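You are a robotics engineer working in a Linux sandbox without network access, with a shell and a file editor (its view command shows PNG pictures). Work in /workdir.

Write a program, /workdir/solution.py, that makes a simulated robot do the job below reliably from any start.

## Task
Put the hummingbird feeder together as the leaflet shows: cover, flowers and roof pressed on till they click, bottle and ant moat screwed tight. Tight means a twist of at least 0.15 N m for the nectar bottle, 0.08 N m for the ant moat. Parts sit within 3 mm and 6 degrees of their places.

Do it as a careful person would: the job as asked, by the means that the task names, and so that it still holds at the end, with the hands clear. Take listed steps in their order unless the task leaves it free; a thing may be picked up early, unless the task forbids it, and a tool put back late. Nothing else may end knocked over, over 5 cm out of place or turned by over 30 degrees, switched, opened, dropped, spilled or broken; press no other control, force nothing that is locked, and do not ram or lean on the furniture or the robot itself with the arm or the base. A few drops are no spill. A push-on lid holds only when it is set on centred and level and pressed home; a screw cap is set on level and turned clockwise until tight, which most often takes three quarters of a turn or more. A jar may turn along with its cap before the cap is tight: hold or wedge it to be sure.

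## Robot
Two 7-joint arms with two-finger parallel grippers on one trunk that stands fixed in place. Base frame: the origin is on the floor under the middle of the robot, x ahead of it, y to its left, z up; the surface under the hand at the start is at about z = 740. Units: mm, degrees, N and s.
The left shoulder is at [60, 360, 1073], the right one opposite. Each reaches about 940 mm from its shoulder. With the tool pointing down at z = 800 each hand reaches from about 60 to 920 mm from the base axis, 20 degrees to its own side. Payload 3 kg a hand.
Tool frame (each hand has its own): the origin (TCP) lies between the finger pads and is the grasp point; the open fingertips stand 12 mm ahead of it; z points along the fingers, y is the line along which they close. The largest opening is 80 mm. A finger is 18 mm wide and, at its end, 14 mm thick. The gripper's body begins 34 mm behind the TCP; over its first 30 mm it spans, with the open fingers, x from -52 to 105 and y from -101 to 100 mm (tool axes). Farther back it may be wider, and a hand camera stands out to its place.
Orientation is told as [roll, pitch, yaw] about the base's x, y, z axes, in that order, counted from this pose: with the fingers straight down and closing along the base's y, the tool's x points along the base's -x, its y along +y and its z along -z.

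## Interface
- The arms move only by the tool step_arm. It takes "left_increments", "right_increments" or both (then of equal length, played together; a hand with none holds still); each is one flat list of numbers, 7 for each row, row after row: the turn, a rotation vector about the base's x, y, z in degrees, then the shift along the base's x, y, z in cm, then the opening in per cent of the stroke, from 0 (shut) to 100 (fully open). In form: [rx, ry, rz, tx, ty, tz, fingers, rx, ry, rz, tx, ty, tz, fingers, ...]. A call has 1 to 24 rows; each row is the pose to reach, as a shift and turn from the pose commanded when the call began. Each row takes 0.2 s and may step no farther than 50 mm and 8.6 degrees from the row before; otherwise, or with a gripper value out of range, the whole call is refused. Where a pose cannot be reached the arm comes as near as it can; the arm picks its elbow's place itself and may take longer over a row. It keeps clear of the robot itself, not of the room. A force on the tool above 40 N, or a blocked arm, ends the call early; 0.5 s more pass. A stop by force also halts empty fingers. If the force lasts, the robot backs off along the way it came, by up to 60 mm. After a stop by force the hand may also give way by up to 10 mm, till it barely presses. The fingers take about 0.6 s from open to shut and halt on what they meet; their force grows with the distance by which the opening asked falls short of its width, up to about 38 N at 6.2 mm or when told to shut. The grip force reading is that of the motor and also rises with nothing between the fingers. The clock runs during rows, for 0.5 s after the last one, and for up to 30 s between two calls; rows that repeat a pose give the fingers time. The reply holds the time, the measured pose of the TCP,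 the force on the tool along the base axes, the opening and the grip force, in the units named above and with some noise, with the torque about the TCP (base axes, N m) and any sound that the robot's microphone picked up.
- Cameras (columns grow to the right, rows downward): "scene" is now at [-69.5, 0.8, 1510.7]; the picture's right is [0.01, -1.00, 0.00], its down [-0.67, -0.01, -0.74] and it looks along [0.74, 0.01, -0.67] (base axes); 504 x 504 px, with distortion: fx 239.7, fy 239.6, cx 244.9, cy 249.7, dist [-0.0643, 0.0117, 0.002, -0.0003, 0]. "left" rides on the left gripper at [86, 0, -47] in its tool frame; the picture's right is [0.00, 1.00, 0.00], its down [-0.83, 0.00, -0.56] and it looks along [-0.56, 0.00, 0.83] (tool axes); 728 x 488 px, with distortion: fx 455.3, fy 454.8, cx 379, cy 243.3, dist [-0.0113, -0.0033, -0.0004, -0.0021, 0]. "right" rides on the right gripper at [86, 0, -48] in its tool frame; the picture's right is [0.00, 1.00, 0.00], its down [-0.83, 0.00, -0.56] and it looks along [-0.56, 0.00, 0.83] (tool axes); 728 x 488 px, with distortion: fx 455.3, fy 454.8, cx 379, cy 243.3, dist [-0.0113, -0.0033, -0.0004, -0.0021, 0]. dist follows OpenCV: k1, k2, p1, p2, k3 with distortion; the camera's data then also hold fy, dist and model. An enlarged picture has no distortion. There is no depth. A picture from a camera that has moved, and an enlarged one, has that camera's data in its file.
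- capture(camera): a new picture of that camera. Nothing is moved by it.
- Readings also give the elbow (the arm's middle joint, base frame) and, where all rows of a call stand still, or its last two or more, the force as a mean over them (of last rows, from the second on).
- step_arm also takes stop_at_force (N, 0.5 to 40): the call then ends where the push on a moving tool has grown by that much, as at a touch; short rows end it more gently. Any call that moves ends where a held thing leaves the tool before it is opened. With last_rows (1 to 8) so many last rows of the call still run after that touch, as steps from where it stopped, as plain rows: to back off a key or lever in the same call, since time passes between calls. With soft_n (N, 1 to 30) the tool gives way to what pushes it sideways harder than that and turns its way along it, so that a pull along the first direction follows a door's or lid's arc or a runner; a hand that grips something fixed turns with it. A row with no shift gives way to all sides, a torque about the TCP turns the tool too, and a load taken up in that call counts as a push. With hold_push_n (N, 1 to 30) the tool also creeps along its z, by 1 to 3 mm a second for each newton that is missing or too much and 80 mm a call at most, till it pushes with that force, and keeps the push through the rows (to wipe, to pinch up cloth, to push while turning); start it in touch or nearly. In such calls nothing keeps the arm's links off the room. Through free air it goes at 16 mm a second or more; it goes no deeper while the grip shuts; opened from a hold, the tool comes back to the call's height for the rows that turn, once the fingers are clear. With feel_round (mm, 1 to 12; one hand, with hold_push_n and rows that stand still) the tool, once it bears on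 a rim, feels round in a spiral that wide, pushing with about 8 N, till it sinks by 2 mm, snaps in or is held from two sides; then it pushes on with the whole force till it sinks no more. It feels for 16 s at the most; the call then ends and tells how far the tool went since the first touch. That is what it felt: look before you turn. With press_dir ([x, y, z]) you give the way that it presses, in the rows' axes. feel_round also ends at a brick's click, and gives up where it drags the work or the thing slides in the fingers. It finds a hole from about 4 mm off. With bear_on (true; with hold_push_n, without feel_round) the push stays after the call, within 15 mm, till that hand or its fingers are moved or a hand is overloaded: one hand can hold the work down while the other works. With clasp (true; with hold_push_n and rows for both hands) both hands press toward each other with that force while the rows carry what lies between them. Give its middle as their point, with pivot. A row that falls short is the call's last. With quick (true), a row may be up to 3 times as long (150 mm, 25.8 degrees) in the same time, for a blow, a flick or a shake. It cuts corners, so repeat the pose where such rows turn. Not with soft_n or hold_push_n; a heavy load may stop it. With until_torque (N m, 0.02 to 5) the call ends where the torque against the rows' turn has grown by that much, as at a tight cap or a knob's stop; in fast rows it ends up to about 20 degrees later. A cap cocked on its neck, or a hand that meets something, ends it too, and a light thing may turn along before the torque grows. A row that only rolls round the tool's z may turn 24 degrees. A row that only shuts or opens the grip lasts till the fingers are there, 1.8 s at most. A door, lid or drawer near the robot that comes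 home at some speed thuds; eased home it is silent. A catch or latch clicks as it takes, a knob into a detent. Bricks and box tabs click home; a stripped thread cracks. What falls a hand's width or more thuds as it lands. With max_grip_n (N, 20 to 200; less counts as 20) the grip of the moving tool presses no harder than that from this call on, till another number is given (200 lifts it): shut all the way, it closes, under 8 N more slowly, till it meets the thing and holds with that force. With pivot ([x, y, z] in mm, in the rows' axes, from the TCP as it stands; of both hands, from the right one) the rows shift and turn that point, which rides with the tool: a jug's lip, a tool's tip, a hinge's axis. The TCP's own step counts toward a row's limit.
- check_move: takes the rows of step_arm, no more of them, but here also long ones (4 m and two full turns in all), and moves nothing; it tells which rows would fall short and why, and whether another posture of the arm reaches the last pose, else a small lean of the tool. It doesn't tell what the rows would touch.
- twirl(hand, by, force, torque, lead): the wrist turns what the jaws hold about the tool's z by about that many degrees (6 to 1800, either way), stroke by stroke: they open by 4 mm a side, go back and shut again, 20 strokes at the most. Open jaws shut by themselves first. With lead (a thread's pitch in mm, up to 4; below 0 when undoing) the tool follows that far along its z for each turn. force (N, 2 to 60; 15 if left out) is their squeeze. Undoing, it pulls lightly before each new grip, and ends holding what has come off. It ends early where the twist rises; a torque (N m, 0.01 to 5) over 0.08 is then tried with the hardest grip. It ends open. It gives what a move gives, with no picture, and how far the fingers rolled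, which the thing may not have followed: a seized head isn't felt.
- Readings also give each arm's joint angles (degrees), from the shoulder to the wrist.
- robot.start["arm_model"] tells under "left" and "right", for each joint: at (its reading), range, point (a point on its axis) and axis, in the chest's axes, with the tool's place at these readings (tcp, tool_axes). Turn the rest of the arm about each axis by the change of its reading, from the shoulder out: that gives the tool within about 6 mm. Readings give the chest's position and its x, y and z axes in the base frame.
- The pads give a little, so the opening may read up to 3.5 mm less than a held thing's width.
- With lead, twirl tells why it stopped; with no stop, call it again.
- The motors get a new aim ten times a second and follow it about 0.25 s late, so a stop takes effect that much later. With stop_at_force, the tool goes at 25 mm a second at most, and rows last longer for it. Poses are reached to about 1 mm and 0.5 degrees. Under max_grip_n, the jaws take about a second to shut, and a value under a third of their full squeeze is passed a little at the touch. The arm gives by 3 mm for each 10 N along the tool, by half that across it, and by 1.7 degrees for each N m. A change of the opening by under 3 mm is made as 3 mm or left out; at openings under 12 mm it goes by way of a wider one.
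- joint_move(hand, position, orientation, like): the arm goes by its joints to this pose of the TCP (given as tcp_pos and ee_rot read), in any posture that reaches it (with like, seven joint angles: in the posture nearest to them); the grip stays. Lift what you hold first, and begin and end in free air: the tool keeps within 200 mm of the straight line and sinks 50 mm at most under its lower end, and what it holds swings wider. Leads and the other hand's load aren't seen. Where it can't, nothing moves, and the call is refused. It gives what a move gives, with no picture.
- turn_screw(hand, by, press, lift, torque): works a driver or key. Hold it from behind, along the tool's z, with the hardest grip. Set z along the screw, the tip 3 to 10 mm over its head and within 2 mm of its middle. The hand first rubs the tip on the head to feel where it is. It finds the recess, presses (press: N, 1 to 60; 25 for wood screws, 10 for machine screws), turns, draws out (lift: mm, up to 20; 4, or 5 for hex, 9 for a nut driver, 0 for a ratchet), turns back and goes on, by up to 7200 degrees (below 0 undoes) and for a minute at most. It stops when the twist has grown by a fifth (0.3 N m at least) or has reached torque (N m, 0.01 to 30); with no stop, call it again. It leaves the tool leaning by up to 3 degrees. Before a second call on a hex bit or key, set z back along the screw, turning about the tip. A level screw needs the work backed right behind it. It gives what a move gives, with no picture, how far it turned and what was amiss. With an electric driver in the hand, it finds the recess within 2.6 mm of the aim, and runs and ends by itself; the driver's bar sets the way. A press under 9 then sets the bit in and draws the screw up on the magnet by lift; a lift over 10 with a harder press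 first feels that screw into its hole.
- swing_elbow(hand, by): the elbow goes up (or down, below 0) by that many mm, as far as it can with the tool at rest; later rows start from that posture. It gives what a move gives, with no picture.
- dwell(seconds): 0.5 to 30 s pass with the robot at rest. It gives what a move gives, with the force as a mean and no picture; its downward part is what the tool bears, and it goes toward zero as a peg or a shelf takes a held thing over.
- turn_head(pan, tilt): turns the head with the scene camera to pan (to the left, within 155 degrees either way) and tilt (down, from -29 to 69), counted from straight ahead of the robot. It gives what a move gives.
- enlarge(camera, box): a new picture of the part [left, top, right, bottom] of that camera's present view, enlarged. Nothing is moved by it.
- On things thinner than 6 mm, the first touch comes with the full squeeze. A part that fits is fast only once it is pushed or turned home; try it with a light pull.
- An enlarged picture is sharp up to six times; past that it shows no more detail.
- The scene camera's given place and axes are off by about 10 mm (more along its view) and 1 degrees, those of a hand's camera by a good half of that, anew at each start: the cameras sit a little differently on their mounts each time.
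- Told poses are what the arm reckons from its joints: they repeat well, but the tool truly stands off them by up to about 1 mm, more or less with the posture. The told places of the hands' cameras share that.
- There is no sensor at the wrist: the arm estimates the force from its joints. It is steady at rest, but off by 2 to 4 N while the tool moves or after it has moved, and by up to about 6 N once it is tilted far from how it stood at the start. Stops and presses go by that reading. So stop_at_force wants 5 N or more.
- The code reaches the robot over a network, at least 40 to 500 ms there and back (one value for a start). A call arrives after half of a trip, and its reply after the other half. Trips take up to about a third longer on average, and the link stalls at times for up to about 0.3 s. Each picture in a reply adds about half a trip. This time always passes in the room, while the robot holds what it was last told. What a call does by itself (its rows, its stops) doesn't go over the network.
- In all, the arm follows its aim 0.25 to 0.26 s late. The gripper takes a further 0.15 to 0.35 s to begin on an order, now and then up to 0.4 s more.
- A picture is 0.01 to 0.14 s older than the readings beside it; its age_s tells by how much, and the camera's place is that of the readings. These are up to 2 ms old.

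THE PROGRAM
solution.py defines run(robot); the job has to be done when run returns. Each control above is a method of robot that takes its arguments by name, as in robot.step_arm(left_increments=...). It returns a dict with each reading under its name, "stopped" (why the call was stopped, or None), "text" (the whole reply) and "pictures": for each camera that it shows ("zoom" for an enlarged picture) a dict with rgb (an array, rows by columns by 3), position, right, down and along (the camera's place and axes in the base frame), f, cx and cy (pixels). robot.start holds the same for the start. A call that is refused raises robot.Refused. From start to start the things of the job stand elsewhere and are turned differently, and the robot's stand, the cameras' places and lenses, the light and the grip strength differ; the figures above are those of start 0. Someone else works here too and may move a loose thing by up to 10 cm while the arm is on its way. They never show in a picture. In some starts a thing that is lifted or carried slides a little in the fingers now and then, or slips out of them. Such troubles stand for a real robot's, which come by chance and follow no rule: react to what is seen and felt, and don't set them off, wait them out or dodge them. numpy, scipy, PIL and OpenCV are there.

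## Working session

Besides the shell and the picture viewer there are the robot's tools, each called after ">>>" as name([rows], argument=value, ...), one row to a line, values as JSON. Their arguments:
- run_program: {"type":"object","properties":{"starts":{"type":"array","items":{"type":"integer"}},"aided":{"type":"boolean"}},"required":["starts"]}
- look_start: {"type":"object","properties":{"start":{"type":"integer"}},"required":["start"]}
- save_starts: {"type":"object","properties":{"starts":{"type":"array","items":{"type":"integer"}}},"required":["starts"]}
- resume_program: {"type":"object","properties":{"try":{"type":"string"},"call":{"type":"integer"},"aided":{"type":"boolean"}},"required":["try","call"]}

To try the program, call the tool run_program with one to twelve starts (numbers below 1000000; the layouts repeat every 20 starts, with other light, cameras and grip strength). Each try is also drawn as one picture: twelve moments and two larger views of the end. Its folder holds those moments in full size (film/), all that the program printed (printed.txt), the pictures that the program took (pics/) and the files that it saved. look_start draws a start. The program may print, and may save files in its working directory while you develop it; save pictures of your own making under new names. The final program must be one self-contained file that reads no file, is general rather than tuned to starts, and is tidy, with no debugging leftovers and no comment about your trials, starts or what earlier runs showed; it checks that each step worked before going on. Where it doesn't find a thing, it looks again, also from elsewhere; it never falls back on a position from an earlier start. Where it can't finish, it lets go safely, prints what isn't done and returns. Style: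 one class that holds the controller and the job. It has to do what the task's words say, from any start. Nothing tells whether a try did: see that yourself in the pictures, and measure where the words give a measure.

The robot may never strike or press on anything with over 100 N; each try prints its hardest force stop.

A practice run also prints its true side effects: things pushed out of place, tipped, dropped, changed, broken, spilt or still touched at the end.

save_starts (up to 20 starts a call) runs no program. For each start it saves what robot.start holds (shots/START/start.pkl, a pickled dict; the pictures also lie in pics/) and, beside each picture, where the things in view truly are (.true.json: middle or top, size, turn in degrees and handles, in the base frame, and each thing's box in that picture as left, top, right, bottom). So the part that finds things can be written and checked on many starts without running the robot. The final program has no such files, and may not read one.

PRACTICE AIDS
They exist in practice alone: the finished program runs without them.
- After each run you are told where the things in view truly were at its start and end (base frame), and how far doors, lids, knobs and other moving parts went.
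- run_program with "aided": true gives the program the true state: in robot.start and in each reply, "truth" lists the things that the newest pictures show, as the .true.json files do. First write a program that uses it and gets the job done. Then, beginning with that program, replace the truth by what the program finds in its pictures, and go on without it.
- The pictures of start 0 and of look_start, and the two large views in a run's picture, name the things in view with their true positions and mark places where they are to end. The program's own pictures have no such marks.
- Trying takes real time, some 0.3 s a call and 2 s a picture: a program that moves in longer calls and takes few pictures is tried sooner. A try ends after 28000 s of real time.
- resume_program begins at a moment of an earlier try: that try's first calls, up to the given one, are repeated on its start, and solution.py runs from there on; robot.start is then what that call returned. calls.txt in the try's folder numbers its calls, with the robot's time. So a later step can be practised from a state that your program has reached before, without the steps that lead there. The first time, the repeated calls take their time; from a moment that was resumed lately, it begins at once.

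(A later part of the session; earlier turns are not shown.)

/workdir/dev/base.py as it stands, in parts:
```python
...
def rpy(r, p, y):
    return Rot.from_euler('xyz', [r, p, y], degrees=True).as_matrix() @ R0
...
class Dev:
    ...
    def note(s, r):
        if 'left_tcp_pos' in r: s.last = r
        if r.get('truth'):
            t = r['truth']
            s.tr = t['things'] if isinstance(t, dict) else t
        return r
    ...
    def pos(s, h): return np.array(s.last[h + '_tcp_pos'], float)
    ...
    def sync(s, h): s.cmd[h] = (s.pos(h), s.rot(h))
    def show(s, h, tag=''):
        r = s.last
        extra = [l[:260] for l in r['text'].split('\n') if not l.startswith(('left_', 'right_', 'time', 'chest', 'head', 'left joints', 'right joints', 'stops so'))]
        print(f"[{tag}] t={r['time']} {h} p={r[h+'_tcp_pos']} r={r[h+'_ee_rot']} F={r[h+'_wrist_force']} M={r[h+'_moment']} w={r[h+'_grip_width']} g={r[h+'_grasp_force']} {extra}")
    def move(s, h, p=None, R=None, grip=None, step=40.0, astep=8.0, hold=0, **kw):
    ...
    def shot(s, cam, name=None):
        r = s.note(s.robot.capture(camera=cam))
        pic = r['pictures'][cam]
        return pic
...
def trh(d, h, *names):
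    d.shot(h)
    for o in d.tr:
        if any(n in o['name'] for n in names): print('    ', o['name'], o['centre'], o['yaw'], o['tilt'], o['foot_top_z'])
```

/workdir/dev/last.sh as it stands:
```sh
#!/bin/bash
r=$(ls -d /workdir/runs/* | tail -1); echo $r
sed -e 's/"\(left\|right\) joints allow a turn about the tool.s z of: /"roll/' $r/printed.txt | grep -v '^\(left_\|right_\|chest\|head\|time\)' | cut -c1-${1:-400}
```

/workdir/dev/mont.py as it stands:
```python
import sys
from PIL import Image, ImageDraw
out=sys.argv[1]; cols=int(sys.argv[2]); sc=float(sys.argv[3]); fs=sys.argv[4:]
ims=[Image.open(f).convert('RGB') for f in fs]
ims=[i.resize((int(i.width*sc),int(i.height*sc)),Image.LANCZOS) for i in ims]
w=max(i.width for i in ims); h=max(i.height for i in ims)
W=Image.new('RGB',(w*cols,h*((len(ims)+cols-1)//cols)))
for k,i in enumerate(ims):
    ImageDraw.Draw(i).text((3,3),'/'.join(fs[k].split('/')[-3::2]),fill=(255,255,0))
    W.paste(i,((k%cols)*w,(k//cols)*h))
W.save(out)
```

```bash
cd /workdir; dev/last.sh 220; cd $(ls -d runs/* | tail -1); tail -1 calls.txt; python3 ../../dev/mont.py ../../pics/a.png 4 0.62 $(ls pics/*left.png pics/*right.png | sort | tail -n 15)
```

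```text
/workdir/runs/009_start17
[down] t=68.7 right p=[379.2, -22.2, 761.1] r=[0.2, 0.0, -8.0] F=[-0.2, 0.1, 1.1] M=[0.0, 0.18, -0.03] w=40.0 g=0.0 []
[shut] t=69.9 right p=[379.4, -21.3, 761.4] r=[0.2, 0.0, -8.0] F=[-0.4, 0.1, 1.0] M=[0.01, 0.16, -0.09] w=28.1 g=43.8 []
[lift] t=71.8 right p=[378.6, -21.7, 839.4] r=[-0.1, -0.3, -8.0] F=[0.1, 0.0, 0.3] M=[0.04, 0.19, -0.21] w=28.1 g=44.0 []
     feeder flower [536.0, -14.0, 759.0] -90.0 0 [747.0, 771.0]
     feeder flower [524.0, -92.0, 756.0] -13.0 0 [744.0, 768.0]
     feeder flower [378.0, -22.0, 831.0] 154.0 0 [818.0, 843.0]
     feeder flower [523.0, -193.0, 756.0] 13.0 0 [744.0, 768.0]
     feeder flower [535.0, -238.0, 759.0] 2.0 0 [747.0, 771.0]
     flower tray [617.0, -126.0, 751.0] -90.0 0 [740.0, 762.0]
[over] t=74.9 right p=[544.6, 138.3, 814.0] r=[0.1, -0.3, -0.1] F=[-1.3, -0.5, 0.1] M=[0.13, 0.16, -0.04] w=28.1 g=44.2 []
[touch] t=77.1 right p=[544.5, 139.0, 805.7] r=[0.1, -0.3, -0.1] F=[-0.4, 0.1, 0.6] M=[-0.01, -0.02, 0.04] w=28.1 g=43.2 ["stopped in row 7 (right hand): the force on the tool changed by as much as was asked; the command
     feeder flower [536.0, -14.0, 759.0] -90.0 0 [747.0, 771.0]
     feeder flower [524.0, -92.0, 756.0] -13.0 0 [744.0, 768.0]
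     feeder flower [544.0, 139.0, 797.0] 162.0 0 [784.0, 809.0]
     feeder flower [523.0, -193.0, 756.0] 13.0 0 [744.0, 768.0]
     feeder flower [535.0, -238.0, 759.0] 2.0 0 [747.0, 771.0]
     flower tray [617.0, -126.0, 751.0] -90.0 0 [740.0, 762.0]
[press] t=80.0 right p=[545.7, 140.7, 805.4] r=[0.6, -0.8, -0.1] F=[-3.4, -2.2, 25.1] M=[-0.05, 0.04, 0.06] w=28.1 g=44.1 []
[open] t=82.2 right p=[545.7, 140.8, 805.2] r=[0.6, -0.7, -0.1] F=[-0.1, 0.6, 0.3] M=[-0.17, 0.19, -0.13] w=36.3 g=0.0 []
     feeder basin [584.0, 140.0, 757.0] -157.0 0 [740.0, 774.0]
     feeder flower [536.0, -14.0, 759.0] -90.0 0 [747.0, 771.0]
     feeder flower [524.0, -92.0, 756.0] -13.0 0 [744.0, 768.0]
     feeder flower [544.0, 140.0, 790.0] 165.0 0 [777.0, 802.0]
     feeder flower [523.0, -193.0, 756.0] 13.0 0 [744.0, 768.0]
     feeder flower [535.0, -238.0, 759.0] 2.0 0 [747.0, 771.0]
     flower tray [617.0, -126.0, 751.0] -90.0 0 [740.0, 762.0]
[down] t=91.1 right p=[534.4, -15.4, 756.9] r=[-0.3, 0.3, 0.0] F=[-1.2, -2.1, 4.4] M=[-0.04, -0.08, -0.23] w=40.0 g=0.1 []
[shut] t=92.3 right p=[534.0, -14.8, 756.8] r=[-0.3, 0.2, 0.0] F=[0.4, -0.1, 5.6] M=[0.18, 0.1, -0.11] w=29.5 g=43.8 []
[lift] t=94.0 right p=[534.0, -16.0, 826.0] r=[-0.7, 0.4, 0.0] F=[0.4, 0.0, 0.3] M=[-0.01, 0.25, -0.11] w=29.5 g=44.2 []
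     feeder flower [536.0, -16.0, 828.0] -91.0 0 [816.0, 841.0]
     feeder flower [523.0, -104.0, 755.0] -5.0 49 [736.0, 773.0]
     feeder flower [544.0, 140.0, 790.0] 165.0 0 [777.0, 802.0]
     feeder flower [523.0, -193.0, 756.0] 7.0 0 [744.0, 768.0]
     feeder flower [536.0, -239.0, 759.0] 2.0 0 [747.0, 771.0]
     flower tray [618.0, -127.0, 751.0] -90.0 0 [740.0, 762.0]
[over] t=98.0 right p=[569.4, 99.7, 801.1] r=[-0.7, 0.5, 72.2] F=[-0.6, -0.8, -0.2] M=[0.14, 0.0, -0.09] w=29.5 g=44.0 []
[touch] t=100.1 right p=[569.5, 100.1, 795.4] r=[-0.7, 0.5, 72.2] F=[0.3, 0.0, -0.4] M=[-0.08, 0.19, -0.04] w=29.5 g=43.8 ["stopped in row 6 (right hand): the force on the tool changed by as much as was asked; the comman
     feeder flower [570.0, 102.0, 798.0] -18.0 0 [785.0, 810.0]
     feeder flower [523.0, -104.0, 755.0] -5.0 49 [736.0, 773.0]
     feeder flower [545.0, 140.0, 790.0] 165.0 0 [777.0, 802.0]
     feeder flower [523.0, -193.0, 756.0] 7.0 0 [744.0, 768.0]
     feeder flower [536.0, -239.0, 759.0] 2.0 0 [747.0, 771.0]
     flower tray [618.0, -127.0, 751.0] -90.0 0 [740.0, 762.0]
[press] t=102.9 right p=[571.5, 102.3, 794.7] r=[-0.3, -0.2, 72.2] F=[-2.5, -4.1, 27.1] M=[0.15, 0.54, -0.13] w=29.5 g=44.3 []
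[open] t=105.1 right p=[571.3, 102.4, 795.0] r=[-0.3, -0.3, 72.2] F=[0.1, 0.0, -0.4] M=[-0.06, 0.15, -0.05] w=35.6 g=0.1 []
     feeder basin [584.0, 141.0, 757.0] -156.0 0 [740.0, 774.0]
     feeder flower [572.0, 103.0, 790.0] -18.0 0 [777.0, 802.0]
     feeder flower [523.0, -104.0, 755.0] -5.0 49 [736.0, 773.0]
     feeder flower [545.0, 141.0, 790.0] 165.0 0 [777.0, 802.0]
     feeder flower [523.0, -193.0, 756.0] 7.0 0 [744.0, 768.0]
     feeder flower [536.0, -239.0, 759.0] 2.0 0 [747.0, 771.0]
     flower tray [618.0, -127.0, 751.0] -90.0 0 [740.0, 762.0]
[down] t=113.9 left p=[521.2, 373.3, 766.4] r=[0.0, -0.2, -7.8] F=[-0.9, 0.0, 0.5] M=[0.05, 0.02, 0.04] w=40.5 g=0.1 []
[shut] t=115.3 left p=[521.1, 373.4, 766.2] r=[0.0, -0.2, -7.8] F=[-1.0, 0.1, 0.2] M=[-0.03, 0.03, -0.01] w=16.0 g=44.1 []
     neck washer [521.0, 374.0, 838.0] -98.0 0 [836.0, 841.0]
[touch] t=123.0 left p=[582.8, 138.1, 816.4] r=[0.1, 0.0, -8.1] F=[-0.9, -0.1, 0.5] M=[0.06, -0.02, -0.16] w=15.8 g=44.0 ["stopped in row 8 (left hand): the force on the tool changed by as much as was asked; the commande
     neck washer [584.0, 138.0, 805.0] -107.0 2 [802.0, 808.0]
[open] t=124.5 left p=[582.8, 138.0, 816.4] r=[0.1, -0.1, -8.1] F=[-0.9, -0.2, 0.2] M=[0.07, -0.02, -0.16] w=39.9 g=0.0 []
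     neck washer [584.0, 139.0, 785.0] -107.0 0 [782.0, 787.0]
[down] t=133.5 right p=[675.5, -162.5, 838.4] r=[0.0, 0.4, 0.0] F=[-0.1, 1.2, 6.2] M=[0.05, -0.08, 0.06] w=79.9 g=0.0 []
[shut] t=135.3 right p=[675.5, -163.0, 838.4] r=[0.0, 0.4, 0.2] F=[-0.8, 0.1, 7.4] M=[-0.19, 0.03, -0.02] w=56.0 g=44.4 []
[lift] t=137.4 right p=[674.4, -163.0, 934.8] r=[-0.2, 0.8, 0.2] F=[0.4, -0.1, -1.6] M=[-0.13, 0.14, 0.04] w=56.0 g=44.2 []
     nectar bottle [677.0, -163.0, 905.0] -89.0 1 [840.0, 969.0]
[over] t=142.6 right p=[579.9, 136.4, 904.7] r=[-0.5, 0.6, 119.6] F=[-1.1, 0.3, -1.8] M=[0.07, 0.01, -0.03] w=56.0 g=44.0 []
     nectar bottle [578.0, 139.0, 874.0] 30.0 1 [810.0, 939.0]
[touch] t=144.7 right p=[579.9, 136.6, 898.6] r=[-0.4, 0.6, 119.6] F=[-1.1, -0.5, 0.0] M=[0.17, -0.01, 0.07] w=56.0 g=43.8 ["stopped in row 6 (right hand): the force on the tool changed by as much as was asked; the comma
     feeder basin [584.0, 140.0, 757.0] -156.0 0 [740.0, 774.0]
     nectar bottle [578.0, 139.0, 868.0] 30.0 1 [804.0, 933.0]
98 144.9 s capture
```

View /workdir/pics/a.png

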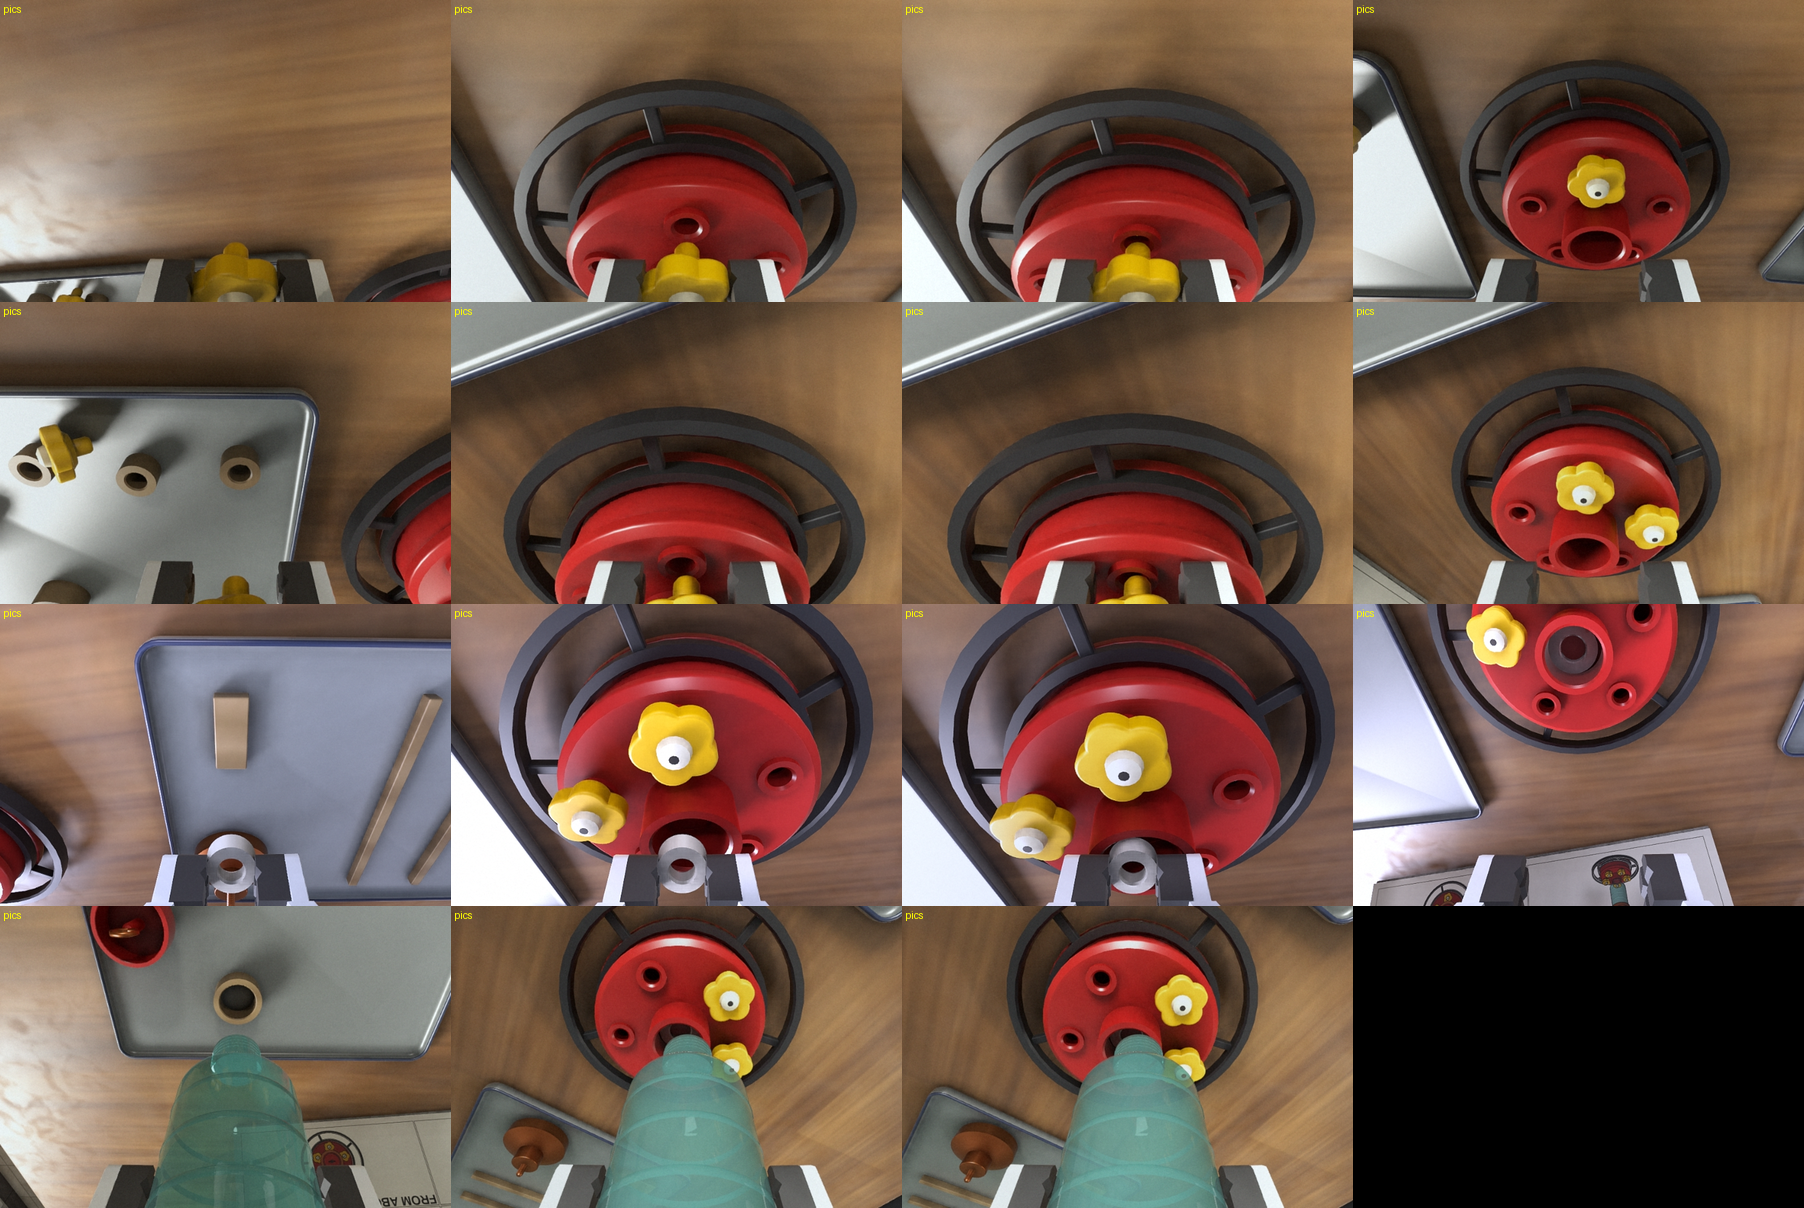

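```bash
cd /workdir; for f in runs/009_start17/pics/*right.json; do python3 -c "
import json,sys; j=json.load(open('$f')); print('$f'[-14:], j['position'])"; done | head -8
cat > dev/e7.py <<'E'
def run(robot):
    d = Dev(robot); h = 'right'
    d.show(h, 'start')
    def raw(rows, tag, **kw):
        d.note(robot.step_arm(right_increments=[float(x) for r in rows for x in r], **kw)); d.show(h, tag)
    raw([[0,0,0,0,0,0,0]]*6, 'press', hold_push_n=15)
    print(d.last['text'])
    d.note(robot.dwell(seconds=1)); d.show(h, 'dwell')
    raw([[0,0,0,0,0,0,0]]*2, 'still')
    raw([[0,0,0,0,0,0,45]], 'open')
    raw([[0,0,0,0,0,0,45]]*3, 'still')
    raw([[0,0,0,0,0,1,45],[0,0,0,0,0,2,45],[0,0,0,0,0,3,45]], 'up30')
    raw([[0,0,0,0,0,0,45]]*3, 'still')
    for k in range(4): raw([[0,0,0,0.03,0,0,45]], 'x+0.3')
    for k in range(4): raw([[0,0,0,-0.03,0,0,45]], 'x-0.3')
    for k in range(2): raw([[0,0,0,0,0,0.4*i,45] for i in range(1,6)], 'z+20')
    for k in range(2): raw([[0,0,0,0,0,-0.4*i,45] for i in range(1,6)], 'z-20')
    raw([[0,0,0,0,0,0,45]]*3, 'still')
E
cat dev/base.py dev/e7.py > solution.py; sed -n 42,56p runs/009_start17/calls.txt | tr '\n' ';'
```

```text
053_right.json [579.0, 223.3, 934.0]
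061_right.json [292.5, -9.3, 886.9]
065_right.json [457.9, 139.3, 860.9]
068_right.json [457.4, 139.5, 852.9]
073_right.json [455.1, 137.0, 902.7]
081_right.json [447.4, -14.9, 874.5]
085_right.json [541.8, 19.4, 849.3]
087_right.json [542.2, 19.6, 843.8]
42 62.7 s step_arm;43 65.5 s step_arm;44 66.8 s step_arm;45 68.7 s step_arm;46 69.9 s step_arm;47 71.8 s step_arm;48 71.9 s capture;49 73.8 s step_arm;50 74.9 s step_arm;51 75.0 s capture;52 77.1 s step_arm;53 77.2 s capture;54 80.0 s step_arm;55 82.2 s step_arm;56 83.9 s step_arm;Exception ignored on flushing sys.stdout:
BrokenPipeError: [Errno 32] Broken pipe
Exception ignored on flushing sys.stdout:
BrokenPipeError: [Errno 32] Broken pipe
Exception ignored on flushing sys.stdout:
BrokenPipeError: [Errno 32] Broken pipe
Exception ignored on flushing sys.stdout:
BrokenPipeError: [Errno 32] Broken pipe
```

>>> resume_program(try="runs/009_start17", call=52)

```text
start 17: the program ran to its end; ended at 102 s after 20 calls; force stops 0; side effects: none; picture: runs/010_start17/film.png
truly, at the start (base frame, mm): feeder basin middle [581.0, 138.0, 757.0], turned -156.0 degrees; perch ring middle [611.0, 507.0, 757.0], turned -98.0 degrees; neck washer middle [521.0, 373.0, 754.0], turned -98.0 degrees; feeder cover middle [663.0, -51.0, 762.0], turned -90.0 degrees; feeder flower middle [536.0, -14.0, 759.0], turned -90.0 degrees; feeder flower middle [524.0, -92.0, 756.0], turned -13.0 degrees; feeder flower middle [379.0, -22.0, 752.0], turned 154.0 degrees; feeder flower middle [523.0, -193.0, 756.0], turned 13.0 degrees; feeder flower middle [535.0, -238.0, 759.0], turned 2.0 degrees; nectar bottle middle [677.0, -161.0, 808.0], turned -90.0 degrees; copper roof middle [645.0, 356.0, 769.0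], turned -98.0 degrees; ant moat middle [617.0, -231.0, 775.0], turned -90.0 degrees; flower tray middle [617.0, -126.0, 751.0], turned -90.0 degrees; perch tray middle [604.0, 462.0, 748.0], turned -98.0 degrees
truly, at the end (base frame, mm): feeder basin middle [584.0, 140.0, 757.0], turned -156.0 degrees; perch ring middle [583.0, 139.0, 756.0], turned -98.0 degrees; neck washer middle [521.0, 373.0, 754.0], turned -98.0 degrees; feeder cover middle [584.0, 140.0, 786.0], turned -90.0 degrees; feeder flower middle [536.0, -14.0, 759.0], turned -90.0 degrees; feeder flower middle [524.0, -92.0, 756.0], turned -13.0 degrees; feeder flower middle [543.0, 140.0, 790.0], turned 163.0 degrees; nectar bottle middle [677.0, -161.0, 808.0], turned -90.0 degrees; copper roof middle [645.0, 356.0, 769.0], turned -98.0 degrees; perch tray middle [604.0, 462.0, 748.0], turned -98.0 degrees; flower tray middle [617.0, -126.0, 751.0], turned -90.0 degrees; feeder leaflet middle [918.0, 52.0, 873.0], turned -84.0 degrees
ol's z of: [100.0, -280.0]
chest position: [-0.3, -0.1, 1073.0]
chest axes: [[1.0, 0.0, 0.0003], [0.0, 1.0, 0.0001], [-0.0003, -0.0001, 1.0]]
head pan, tilt: [10.4, 56.1]
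[dwell] t=80.6 right p=[545.1, 139.8, 805.4] r=[0.4, -0.5, -0.1] F=[-2.4, -1.7, 14.3] M=[-0.11, -0.1, 0.03] w=28.1 g=44.5 []
[still] t=81.6 right p=[545.1, 139.9, 805.3] r=[0.4, -0.5, -0.1] F=[-2.1, -1.5, 14.1] M=[-0.11, -0.09, 0.03] w=28.1 g=43.8 []
[open] t=83.7 right p=[545.1, 139.8, 805.1] r=[0.4, -0.5, -0.1] F=[0.0, 0.1, 0.5] M=[0.01, 0.01, -0.01] w=36.3 g=0.0 []
[still] t=85.0 right p=[545.1, 139.8, 805.1] r=[0.4, -0.5, -0.1] F=[0.0, 0.2, 0.4] M=[0.01, 0.01, -0.01] w=36.3 g=0.0 []
[up30] t=86.2 right p=[544.0, 139.1, 827.8] r=[0.0, -0.2, -0.1] F=[-0.3, 1.4, -0.4] M=[-0.14, 0.12, -0.19] w=36.3 g=0.2 []
[still] t=87.5 right p=[544.0, 138.8, 827.6] r=[0.0, -0.3, -0.1] F=[-0.3, 0.7, 0.0] M=[-0.18, 0.2, -0.07] w=36.3 g=0.1 []
[x+0.3] t=88.3 right p=[543.9, 138.8, 827.6] r=[0.0, -0.3, -0.1] F=[-0.2, 0.7, 0.1] M=[-0.18, 0.21, -0.07] w=36.3 g=0.1 []
[x+0.3] t=89.3 right p=[545.2, 138.9, 827.5] r=[0.0, -0.3, -0.1] F=[-0.5, 0.6, -0.3] M=[-0.2, 0.17, -0.09] w=36.3 g=0.0 []
[x+0.3] t=90.1 right p=[545.1, 138.9, 827.4] r=[0.0, -0.3, -0.1] F=[-0.4, 0.6, -0.3] M=[-0.2, 0.17, -0.09] w=36.3 g=0.1 []
[x+0.3] t=91.0 right p=[545.1, 138.9, 827.5] r=[0.0, -0.3, -0.1] F=[-0.5, 0.6, -0.3] M=[-0.21, 0.16, -0.09] w=36.3 g=0.1 []
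[x-0.3] t=91.9 right p=[545.1, 138.9, 827.5] r=[0.0, -0.3, -0.1] F=[-0.5, 0.6, -0.2] M=[-0.2, 0.17, -0.09] w=36.3 g=0.0 []
[x-0.3] t=92.8 right p=[545.1, 138.9, 827.5] r=[0.0, -0.3, -0.1] F=[-0.5, 0.6, -0.2] M=[-0.2, 0.17, -0.09] w=36.3 g=0.0 []
[x-0.3] t=93.6 right p=[545.1, 138.9, 827.5] r=[0.0, -0.3, -0.1] F=[-0.5, 0.6, -0.3] M=[-0.2, 0.17, -0.08] w=36.3 g=0.1 []
[x-0.3] t=94.5 right p=[543.9, 138.8, 827.5] r=[0.0, -0.3, -0.1] F=[-0.5, 0.6, -0.5] M=[-0.19, 0.12, -0.06] w=36.3 g=0.1 []
[z+20] t=96.1 right p=[543.6, 138.8, 847.1] r=[0.0, -0.3, -0.1] F=[-0.5, 0.2, 0.4] M=[0.06, 0.14, -0.18] w=36.3 g=0.1 []
[z+20] t=97.8 right p=[544.7, 138.8, 867.6] r=[0.1, -0.3, -0.1] F=[-0.1, 0.1, -0.1] M=[0.11, 0.03, -0.13] w=36.3 g=0.0 []
[z-20] t=99.5 right p=[544.5, 138.7, 847.3] r=[0.0, -0.3, -0.1] F=[0.2, 0.4, 0.4] M=[-0.06, 0.22, 0.0] w=36.3 g=0.0 []
[z-20] t=101.1 right p=[544.6, 138.7, 827.1] r=[0.0, -0.3, -0.1] F=[0.6, 0.2, -0.4] M=[0.09, -0.03, 0.1] w=36.3 g=0.0 []
[still] t=102.4 right p=[544.6, 138.6, 827.3] r=[0.0, -0.3, -0.1] F=[0.6, 0.2, -0.4] M=[0.09, -0.04, 0.11] w=36.3 g=0.0 []
```

```bash
cd /workdir; dev/last.sh 260
```

```text
/workdir/runs/010_start17
[start] t=77.1 right p=[544.6, 138.7, 805.7] r=[0.1, -0.3, -0.1] F=[-0.4, 0.1, 0.6] M=[-0.01, -0.02, 0.04] w=28.1 g=43.7 ["stopped in row 7 (right hand): the force on the tool changed by as much as was asked; the commanded pose now lies on the row's line, as f
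[press] t=78.9 right p=[545.1, 139.8, 805.5] r=[0.4, -0.5, -0.1] F=[-2.5, -1.9, 14.7] M=[-0.11, -0.09, 0.03] w=28.1 g=44.1 []
right joints allow a turn about the tool's z of: [100.0, -280.0]
[dwell] t=80.6 right p=[545.1, 139.8, 805.4] r=[0.4, -0.5, -0.1] F=[-2.4, -1.7, 14.3] M=[-0.11, -0.1, 0.03] w=28.1 g=44.5 []
[still] t=81.6 right p=[545.1, 139.9, 805.3] r=[0.4, -0.5, -0.1] F=[-2.1, -1.5, 14.1] M=[-0.11, -0.09, 0.03] w=28.1 g=43.8 []
[open] t=83.7 right p=[545.1, 139.8, 805.1] r=[0.4, -0.5, -0.1] F=[0.0, 0.1, 0.5] M=[0.01, 0.01, -0.01] w=36.3 g=0.0 []
[still] t=85.0 right p=[545.1, 139.8, 805.1] r=[0.4, -0.5, -0.1] F=[0.0, 0.2, 0.4] M=[0.01, 0.01, -0.01] w=36.3 g=0.0 []
[up30] t=86.2 right p=[544.0, 139.1, 827.8] r=[0.0, -0.2, -0.1] F=[-0.3, 1.4, -0.4] M=[-0.14, 0.12, -0.19] w=36.3 g=0.2 []
[still] t=87.5 right p=[544.0, 138.8, 827.6] r=[0.0, -0.3, -0.1] F=[-0.3, 0.7, 0.0] M=[-0.18, 0.2, -0.07] w=36.3 g=0.1 []
[x+0.3] t=88.3 right p=[543.9, 138.8, 827.6] r=[0.0, -0.3, -0.1] F=[-0.2, 0.7, 0.1] M=[-0.18, 0.21, -0.07] w=36.3 g=0.1 []
[x+0.3] t=89.3 right p=[545.2, 138.9, 827.5] r=[0.0, -0.3, -0.1] F=[-0.5, 0.6, -0.3] M=[-0.2, 0.17, -0.09] w=36.3 g=0.0 []
[x+0.3] t=90.1 right p=[545.1, 138.9, 827.4] r=[0.0, -0.3, -0.1] F=[-0.4, 0.6, -0.3] M=[-0.2, 0.17, -0.09] w=36.3 g=0.1 []
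[x+0.3] t=91.0 right p=[545.1, 138.9, 827.5] r=[0.0, -0.3, -0.1] F=[-0.5, 0.6, -0.3] M=[-0.21, 0.16, -0.09] w=36.3 g=0.1 []
[x-0.3] t=91.9 right p=[545.1, 138.9, 827.5] r=[0.0, -0.3, -0.1] F=[-0.5, 0.6, -0.2] M=[-0.2, 0.17, -0.09] w=36.3 g=0.0 []
[x-0.3] t=92.8 right p=[545.1, 138.9, 827.5] r=[0.0, -0.3, -0.1] F=[-0.5, 0.6, -0.2] M=[-0.2, 0.17, -0.09] w=36.3 g=0.0 []
[x-0.3] t=93.6 right p=[545.1, 138.9, 827.5] r=[0.0, -0.3, -0.1] F=[-0.5, 0.6, -0.3] M=[-0.2, 0.17, -0.08] w=36.3 g=0.1 []
[x-0.3] t=94.5 right p=[543.9, 138.8, 827.5] r=[0.0, -0.3, -0.1] F=[-0.5, 0.6, -0.5] M=[-0.19, 0.12, -0.06] w=36.3 g=0.1 []
[z+20] t=96.1 right p=[543.6, 138.8, 847.1] r=[0.0, -0.3, -0.1] F=[-0.5, 0.2, 0.4] M=[0.06, 0.14, -0.18] w=36.3 g=0.1 []
[z+20] t=97.8 right p=[544.7, 138.8, 867.6] r=[0.1, -0.3, -0.1] F=[-0.1, 0.1, -0.1] M=[0.11, 0.03, -0.13] w=36.3 g=0.0 []
[z-20] t=99.5 right p=[544.5, 138.7, 847.3] r=[0.0, -0.3, -0.1] F=[0.2, 0.4, 0.4] M=[-0.06, 0.22, 0.0] w=36.3 g=0.0 []
[z-20] t=101.1 right p=[544.6, 138.7, 827.1] r=[0.0, -0.3, -0.1] F=[0.6, 0.2, -0.4] M=[0.09, -0.03, 0.1] w=36.3 g=0.0 []
[still] t=102.4 right p=[544.6, 138.6, 827.3] r=[0.0, -0.3, -0.1] F=[0.6, 0.2, -0.4] M=[0.09, -0.04, 0.11] w=36.3 g=0.0 []
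```

```bash
cd /workdir
cat > dev/e8.py <<'E'
def run(robot):
    d = Dev(robot); h = 'right'
    p = d.pos(h)
    d.move(h, p + [0, 0, 5]); d.move(h, p + [6, 1, 5], rpy(0, 0, 119.6)); d.show(h, 'over'); trh(d, h, 'bottle', 'basin')
    d.move(h, p + [6, 1, -30], step=2, stop_at_force=6); d.show(h, 'touch'); trh(d, h, 'bottle', 'basin')
    d.move(h, hold=4, hold_push_n=10); d.show(h, 'press'); trh(d, h, 'bottle', 'basin')
    for k in range(4):
        rows = []
        for i in range(1, 11): rows += [0, 0, -6.0 * i, 0, 0, 0, 0]
        d.note(robot.step_arm(right_increments=rows, hold_push_n=10, until_torque=0.3)); d.show(h, 'turn'); trh(d, h, 'bottle', 'basin', 'cover')
        if d.last['stopped']: break
    print(d.last['text'])
E
cat dev/base.py dev/e8.py > solution.py
```

```text
(no output)
```

>>> resume_program(try="runs/009_start17", call=98, aided=true)

```text
start 17: the program ran to its end; ended at 160 s after 13 calls; force stops 0; side effects: feeder bottle is still touched; picture: runs/011_start17/film.png
truly, at the start (base frame, mm): feeder basin middle [581.0, 138.0, 757.0], turned -156.0 degrees; perch ring middle [611.0, 507.0, 757.0], turned -98.0 degrees; neck washer middle [521.0, 373.0, 754.0], turned -98.0 degrees; feeder cover middle [663.0, -51.0, 762.0], turned -90.0 degrees; feeder flower middle [536.0, -14.0, 759.0], turned -90.0 degrees; feeder flower middle [524.0, -92.0, 756.0], turned -13.0 degrees; feeder flower middle [379.0, -22.0, 752.0], turned 154.0 degrees; feeder flower middle [523.0, -193.0, 756.0], turned 13.0 degrees; feeder flower middle [535.0, -238.0, 759.0], turned 2.0 degrees; nectar bottle middle [677.0, -161.0, 808.0], turned -90.0 degrees; copper roof middle [645.0, 356.0, 769.0], turned -98.0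 degrees; ant moat middle [617.0, -231.0, 775.0], turned -90.0 degrees; flower tray middle [617.0, -126.0, 751.0], turned -90.0 degrees; perch tray middle [604.0, 462.0, 748.0], turned -98.0 degrees
truly, at the end (base frame, mm): feeder basin middle [589.0, 138.0, 757.0], turned -161.0 degrees; perch ring middle [589.0, 138.0, 756.0], turned -103.0 degrees; neck washer middle [589.0, 137.0, 785.0], turned -112.0 degrees; feeder cover middle [589.0, 138.0, 786.0], turned -95.0 degrees; feeder flower middle [573.0, 101.0, 790.0], turned -23.0 degrees; feeder flower middle [522.0, -104.0, 755.0], turned -5.0 degrees; feeder flower middle [549.0, 142.0, 790.0], turned 160.0 degrees; nectar bottle middle [589.0, 138.0, 859.0], turned -107.0 degrees; copper roof middle [645.0, 356.0, 769.0], turned -98.0 degrees; perch tray middle [604.0, 462.0, 748.0], turned -98.0 degrees; flower tray middle [617.0, -127.0, 751.0], turned -90.0 degrees; feeder leaflet middle [918.0, 52.0, 873.0], turned -84.0 degrees
 g=44.2 ["stopped in row 9 (right hand): the force on the tool changed by as much as was asked; the commanded pose now lies on the row's line, as far along as the tool got"]
     feeder basin [584.0, 140.0, 757.0] -156.0 0 [740.0, 774.0]
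     nectar bottle [584.0, 140.0, 860.0] 31.0 0 [796.0, 924.0]
[press] t=151.3 right p=[585.9, 137.6, 890.6] r=[0.3, 0.0, 120.1] F=[-1.2, -1.6, 8.0] M=[-0.23, 0.24, -0.14] w=56.0 g=44.3 []
     feeder basin [584.0, 140.0, 757.0] -156.0 0 [740.0, 774.0]
     nectar bottle [584.0, 140.0, 860.0] 31.0 0 [796.0, 924.0]
[turn] t=155.4 right p=[585.3, 138.6, 890.1] r=[0.3, -0.1, 59.9] F=[-2.2, 0.8, 8.0] M=[-0.23, 0.3, 0.05] w=56.0 g=43.6 []
     feeder basin [587.0, 141.0, 757.0] -158.0 0 [740.0, 774.0]
     feeder cover [587.0, 141.0, 786.0] -92.0 0 [768.0, 804.0]
     nectar bottle [587.0, 141.0, 860.0] -30.0 0 [796.0, 924.0]
[turn] t=158.3 right p=[586.6, 138.4, 889.8] r=[0.4, -0.3, 0.1] F=[-0.8, 1.7, 9.0] M=[-0.16, 0.14, -0.12] w=56.0 g=44.2 []
     feeder basin [589.0, 138.0, 757.0] -162.0 0 [740.0, 774.0]
     feeder cover [589.0, 138.0, 786.0] -96.0 0 [768.0, 804.0]
     nectar bottle [589.0, 138.0, 859.0] -89.0 0 [795.0, 923.0]
[turn] t=160.0 right p=[586.6, 139.3, 889.5] r=[0.3, -0.2, -17.4] F=[-1.4, -0.4, 0.2] M=[0.23, 0.09, 0.12] w=56.0 g=43.9 ['stopped in row 4 (right hand): the torque grew by the amount asked; the commanded pose is now the measured one']
     feeder basin [589.0, 138.0, 757.0] -161.0 0 [740.0, 774.0]
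     feeder cover [589.0, 138.0, 786.0] -95.0 0 [768.0, 804.0]
     nectar bottle [589.0, 138.0, 859.0] -107.0 0 [795.0, 923.0]
time: 160.0
left_tcp_pos: [499.2, 420.5, 999.4]
left_ee_rot: [0.0, 0.1, 0.2]
left_wrist_force: [-0.5, 1.0, 0.0]
left_moment: [0.0, 0.1, -0.18]
left_grip_width: 39.9
left_grasp_force: 0.0
left_joint angles: [5.0, -12.6, -12.8, 143.8, -3.7, 48.7, -4.8]
left_elbow: [71.1, 376.9, 1399.0]
right_tcp_pos: [586.6, 139.3, 889.5]
right_ee_rot: [0.3, -0.2, -17.4]
right_wrist_force: [-1.4, -0.4, 0.2]
right_moment: [0.23, 0.09, 0.12]
right_grip_width: 56.0
right_grasp_force: 43.9
right_joint angles: [57.8, 44.3, -18.8, 82.2, 15.8, 55.7, 52.6]
right_elbow: [230.0, -140.0, 1244.1]
right joints allow a turn about the tool's z of: [80.0, -290.0]
chest position: [-0.1, 0.1, 1073.0]
chest axes: [[1.0, 0.0, 0.0001], [0.0, 1.0, -0.0001], [-0.0001, 0.0001, 1.0]]
head pan, tilt: [10.4, 56.1]
stopped in row 4 (right hand): the torque grew by the amount asked; the commanded pose is now the measured one
```

```bash
cd /workdir; dev/last.sh 360; tail -1 $(ls -d runs/* | tail -1)/calls.txt
```

```text
/workdir/runs/011_start17
[over] t=146.7 right p=[585.8, 137.7, 903.5] r=[0.0, 0.0, 120.1] F=[-1.0, -0.8, -1.7] M=[0.13, -0.13, -0.13] w=56.0 g=44.5 []
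     feeder basin [584.0, 140.0, 757.0] -156.0 0 [740.0, 774.0]
     nectar bottle [584.0, 140.0, 873.0] 31.0 0 [808.0, 937.0]
[touch] t=149.5 right p=[585.7, 137.4, 890.7] r=[0.2, 0.0, 120.1] F=[0.6, 0.2, 1.3] M=[-0.15, 0.14, -0.14] w=56.0 g=44.2 ["stopped in row 9 (right hand): the force on the tool changed by as much as was asked; the commanded pose now lies on the row's line, as far along as the tool got"]
     feeder basin [584.0, 140.0, 757.0] -156.0 0 [740.0, 774.0]
     nectar bottle [584.0, 140.0, 860.0] 31.0 0 [796.0, 924.0]
[press] t=151.3 right p=[585.9, 137.6, 890.6] r=[0.3, 0.0, 120.1] F=[-1.2, -1.6, 8.0] M=[-0.23, 0.24, -0.14] w=56.0 g=44.3 []
     feeder basin [584.0, 140.0, 757.0] -156.0 0 [740.0, 774.0]
     nectar bottle [584.0, 140.0, 860.0] 31.0 0 [796.0, 924.0]
[turn] t=155.4 right p=[585.3, 138.6, 890.1] r=[0.3, -0.1, 59.9] F=[-2.2, 0.8, 8.0] M=[-0.23, 0.3, 0.05] w=56.0 g=43.6 []
     feeder basin [587.0, 141.0, 757.0] -158.0 0 [740.0, 774.0]
     feeder cover [587.0, 141.0, 786.0] -92.0 0 [768.0, 804.0]
     nectar bottle [587.0, 141.0, 860.0] -30.0 0 [796.0, 924.0]
[turn] t=158.3 right p=[586.6, 138.4, 889.8] r=[0.4, -0.3, 0.1] F=[-0.8, 1.7, 9.0] M=[-0.16, 0.14, -0.12] w=56.0 g=44.2 []
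     feeder basin [589.0, 138.0, 757.0] -162.0 0 [740.0, 774.0]
     feeder cover [589.0, 138.0, 786.0] -96.0 0 [768.0, 804.0]
     nectar bottle [589.0, 138.0, 859.0] -89.0 0 [795.0, 923.0]
[turn] t=160.0 right p=[586.6, 139.3, 889.5] r=[0.3, -0.2, -17.4] F=[-1.4, -0.4, 0.2] M=[0.23, 0.09, 0.12] w=56.0 g=43.9 ['stopped in row 4 (right hand): the torque grew by the amount asked; the commanded pose is now the measured one']
     feeder basin [589.0, 138.0, 757.0] -161.0 0 [740.0, 774.0]
     feeder cover [589.0, 138.0, 786.0] -95.0 0 [768.0, 804.0]
     nectar bottle [589.0, 138.0, 859.0] -107.0 0 [795.0, 923.0]
right joints allow a turn about the tool's z of: [80.0, -290.0]
stopped in row 4 (right hand): the torque grew by the amount asked; the commanded pose is now the measured one
111 160.2 s capture
```

```bash
cd /workdir; cat > dev/e9.py <<'E'
def run(robot):
    d = Dev(robot); h = 'right'
    d.move(h, grip=90); d.move(h, [589.3, 138.3, 905], rpy(0, 0, 100)); d.sync(h)
    d.move(h, [589.3, 138.3, 900], rpy(0, 0, 100)); d.show(h, 'centred'); trh(d, h, 'bottle', 'basin')
    for k in range(4):
        d.note(robot.twirl(hand=h, by=360, force=20, torque=0.25, lead=3)); d.show(h, 'twirl'); trh(d, h, 'bottle', 'basin', 'cover')
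E
sed -i 's/l\[:260\]/l[:500]/' dev/base.py; cat dev/base.py dev/e9.py > solution.py
```

```text
(no output)
```

>>> resume_program(try="runs/011_start17", call=111, aided=true)

```text
start 17: the program ran to its end; ended at 288 s after 12 calls; force stops 0; side effects: none; picture: runs/012_start17/film.png
truly, at the start (base frame, mm): feeder basin middle [581.0, 138.0, 757.0], turned -156.0 degrees; perch ring middle [611.0, 507.0, 757.0], turned -98.0 degrees; neck washer middle [521.0, 373.0, 754.0], turned -98.0 degrees; feeder cover middle [663.0, -51.0, 762.0], turned -90.0 degrees; feeder flower middle [536.0, -14.0, 759.0], turned -90.0 degrees; feeder flower middle [524.0, -92.0, 756.0], turned -13.0 degrees; feeder flower middle [379.0, -22.0, 752.0], turned 154.0 degrees; feeder flower middle [523.0, -193.0, 756.0], turned 13.0 degrees; feeder flower middle [535.0, -238.0, 759.0], turned 2.0 degrees; nectar bottle middle [677.0, -161.0, 808.0], turned -90.0 degrees; copper roof middle [645.0, 356.0, 769.0], turned -98.0 degrees; ant moat middle [617.0, -231.0, 775.0], turned -90.0 degrees; flower tray middle [617.0, -126.0, 751.0], turned -90.0 degrees; perch tray middle [604.0, 462.0, 748.0], turned -98.0 degrees
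truly, at the end (base frame, mm): feeder basin middle [590.0, 140.0, 757.0], turned 102.0 degrees; perch ring middle [590.0, 142.0, 756.0], turned 172.0 degrees; feeder cover middle [590.0, 140.0, 786.0], turned 169.0 degrees; feeder flower middle [556.0, 160.0, 790.0], turned -117.0 degrees; feeder flower middle [522.0, -104.0, 755.0], turned -5.0 degrees; feeder flower middle [598.0, 180.0, 790.0], turned 67.0 degrees; feeder flower middle [522.0, -193.0, 756.0], turned 7.0 degrees; feeder flower middle [535.0, -239.0, 759.0], turned 2.0 degrees; nectar bottle middle [590.0, 140.0, 851.0], turned -112.0 degrees; copper roof middle [645.0, 356.0, 769.0], turned -98.0 degrees; ant moat middle [617.0, -233.0, 775.0], turned -90.0 degrees; perch tray middle [604.0, 462.0, 748.0], turned -98.0 degrees; flower tray middle [617.0, -127.0, 751.0], turned -90.0 degrees; feeder leaflet middle [918.0, 52.0, 873.0], turned -84.0 degrees
[centred] t=166.1 right p=[589.4, 138.2, 899.8] r=[0.0, -0.1, 99.6] F=[-0.5, 0.5, 0.5] M=[0.01, 0.01, -0.06] w=72.0 g=0.1 []
     feeder basin [589.0, 138.0, 757.0] -161.0 0 [740.0, 774.0]
     nectar bottle [589.0, 138.0, 859.0] -107.0 0 [795.0, 923.0]
[twirl] t=196.6 right p=[589.6, 138.5, 897.4] r=[0.6, 0.1, 99.3] F=[0.2, -0.1, 0.8] M=[0.06, 0.13, -0.12] w=70.8 g=0.1 ['fingers rolled: 360.0', 'strokes: 4']
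     feeder basin [589.0, 139.0, 757.0] 180.0 0 [740.0, 774.0]
     feeder cover [589.0, 139.0, 786.0] -114.0 0 [768.0, 804.0]
     nectar bottle [589.0, 139.0, 856.0] -108.0 0 [792.0, 920.0]
[twirl] t=226.9 right p=[589.9, 140.1, 896.4] r=[1.1, 0.0, 99.3] F=[-1.0, 0.5, 0.4] M=[0.05, 0.17, 0.09] w=70.8 g=0.1 ['fingers rolled: 360.0', 'strokes: 4']
     feeder basin [590.0, 140.0, 757.0] 169.0 0 [740.0, 774.0]
     feeder cover [590.0, 140.0, 786.0] -125.0 0 [768.0, 804.0]
     nectar bottle [590.0, 140.0, 853.0] -108.0 0 [789.0, 917.0]
[twirl] t=256.9 right p=[590.6, 139.7, 895.4] r=[2.0, 0.2, 99.2] F=[-0.3, -0.4, -0.6] M=[-0.06, 0.17, -0.25] w=71.0 g=0.1 ['fingers rolled: 360.0', 'strokes: 4']
     feeder basin [590.0, 140.0, 757.0] 92.0 0 [740.0, 774.0]
     feeder cover [590.0, 140.0, 786.0] 158.0 0 [768.0, 804.0]
     nectar bottle [590.0, 140.0, 851.0] -110.0 0 [787.0, 915.0]
[twirl] t=288.0 right p=[590.4, 141.0, 897.3] r=[3.1, 0.4, 99.7] F=[-0.7, 0.6, -0.1] M=[0.13, 0.23, -0.07] w=70.8 g=0.0 ['fingers rolled: 360.0', 'strokes: 4']
     feeder basin [590.0, 140.0, 757.0] 102.0 0 [740.0, 774.0]
     feeder cover [590.0, 140.0, 786.0] 169.0 0 [768.0, 804.0]
     nectar bottle [590.0, 140.0, 851.0] -112.0 0 [787.0, 915.0]
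```

```bash
cd /workdir; dev/last.sh 700 | head -9; tail -1 $(ls -d runs/* | tail -1)/calls.txt
```

```text
/workdir/runs/012_start17
[centred] t=166.1 right p=[589.4, 138.2, 899.8] r=[0.0, -0.1, 99.6] F=[-0.5, 0.5, 0.5] M=[0.01, 0.01, -0.06] w=72.0 g=0.1 []
     feeder basin [589.0, 138.0, 757.0] -161.0 0 [740.0, 774.0]
     nectar bottle [589.0, 138.0, 859.0] -107.0 0 [795.0, 923.0]
[twirl] t=196.6 right p=[589.6, 138.5, 897.4] r=[0.6, 0.1, 99.3] F=[0.2, -0.1, 0.8] M=[0.06, 0.13, -0.12] w=70.8 g=0.1 ['fingers rolled: 360.0', 'strokes: 4']
     feeder basin [589.0, 139.0, 757.0] 180.0 0 [740.0, 774.0]
     feeder cover [589.0, 139.0, 786.0] -114.0 0 [768.0, 804.0]
     nectar bottle [589.0, 139.0, 856.0] -108.0 0 [792.0, 920.0]
[twirl] t=226.9 right p=[589.9, 140.1, 896.4] r=[1.1, 0.0, 99.3] F=[-1.0, 0.5, 0.4] M=[0.05, 0.17, 0.09] w=70.8 g=0.1 ['fingers rolled: 360.0', 'strokes: 4']
123 288.2 s capture
```

```bash
cd /workdir
cat > dev/e10.py <<'E'
def yaws(d, h):
    d.shot(h); return [(o['name'].split()[-1], o['centre'], o['yaw']) for o in d.tr if o['name'].split()[-1] in ('basin', 'bottle', 'roof', 'moat')]
def turn(d, h, deg, n, **kw):
    rows = []
    for i in range(1, n + 1): rows += [0, 0, deg * i / n, 0, 0, 0, 0]
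    r = d.note(d.robot.step_arm(**{h + '_increments': rows}, **kw))
    print('turn', deg, r['time'], r[h + '_tcp_pos'], r[h + '_ee_rot'], r[h + '_wrist_force'], r[h + '_moment'], r['stopped'], r.get('heard'), yaws(d, h))
def run(robot):
    d = Dev(robot); h = 'right'
    d.move(h, [590.3, 140.2, 900], rpy(0, 0, 150)); d.show(h, 'centred')
    d.move(h, grip=0); d.show(h, 'shut')
    d.move(h, hold=6, hold_push_n=20); d.show(h, 'press')
    turn(d, h, 20, 4, hold_push_n=20)
    for k in range(9): turn(d, h, -8, 3, hold_push_n=20)
    for k in range(3): turn(d, h, -8, 3, hold_push_n=30)
    for k in range(3): turn(d, h, -8, 3, hold_push_n=10)
    for k in range(5): turn(d, h, 8, 3, hold_push_n=25)
E
cat dev/base.py dev/e10.py > solution.py
```

```text
(no output)
```

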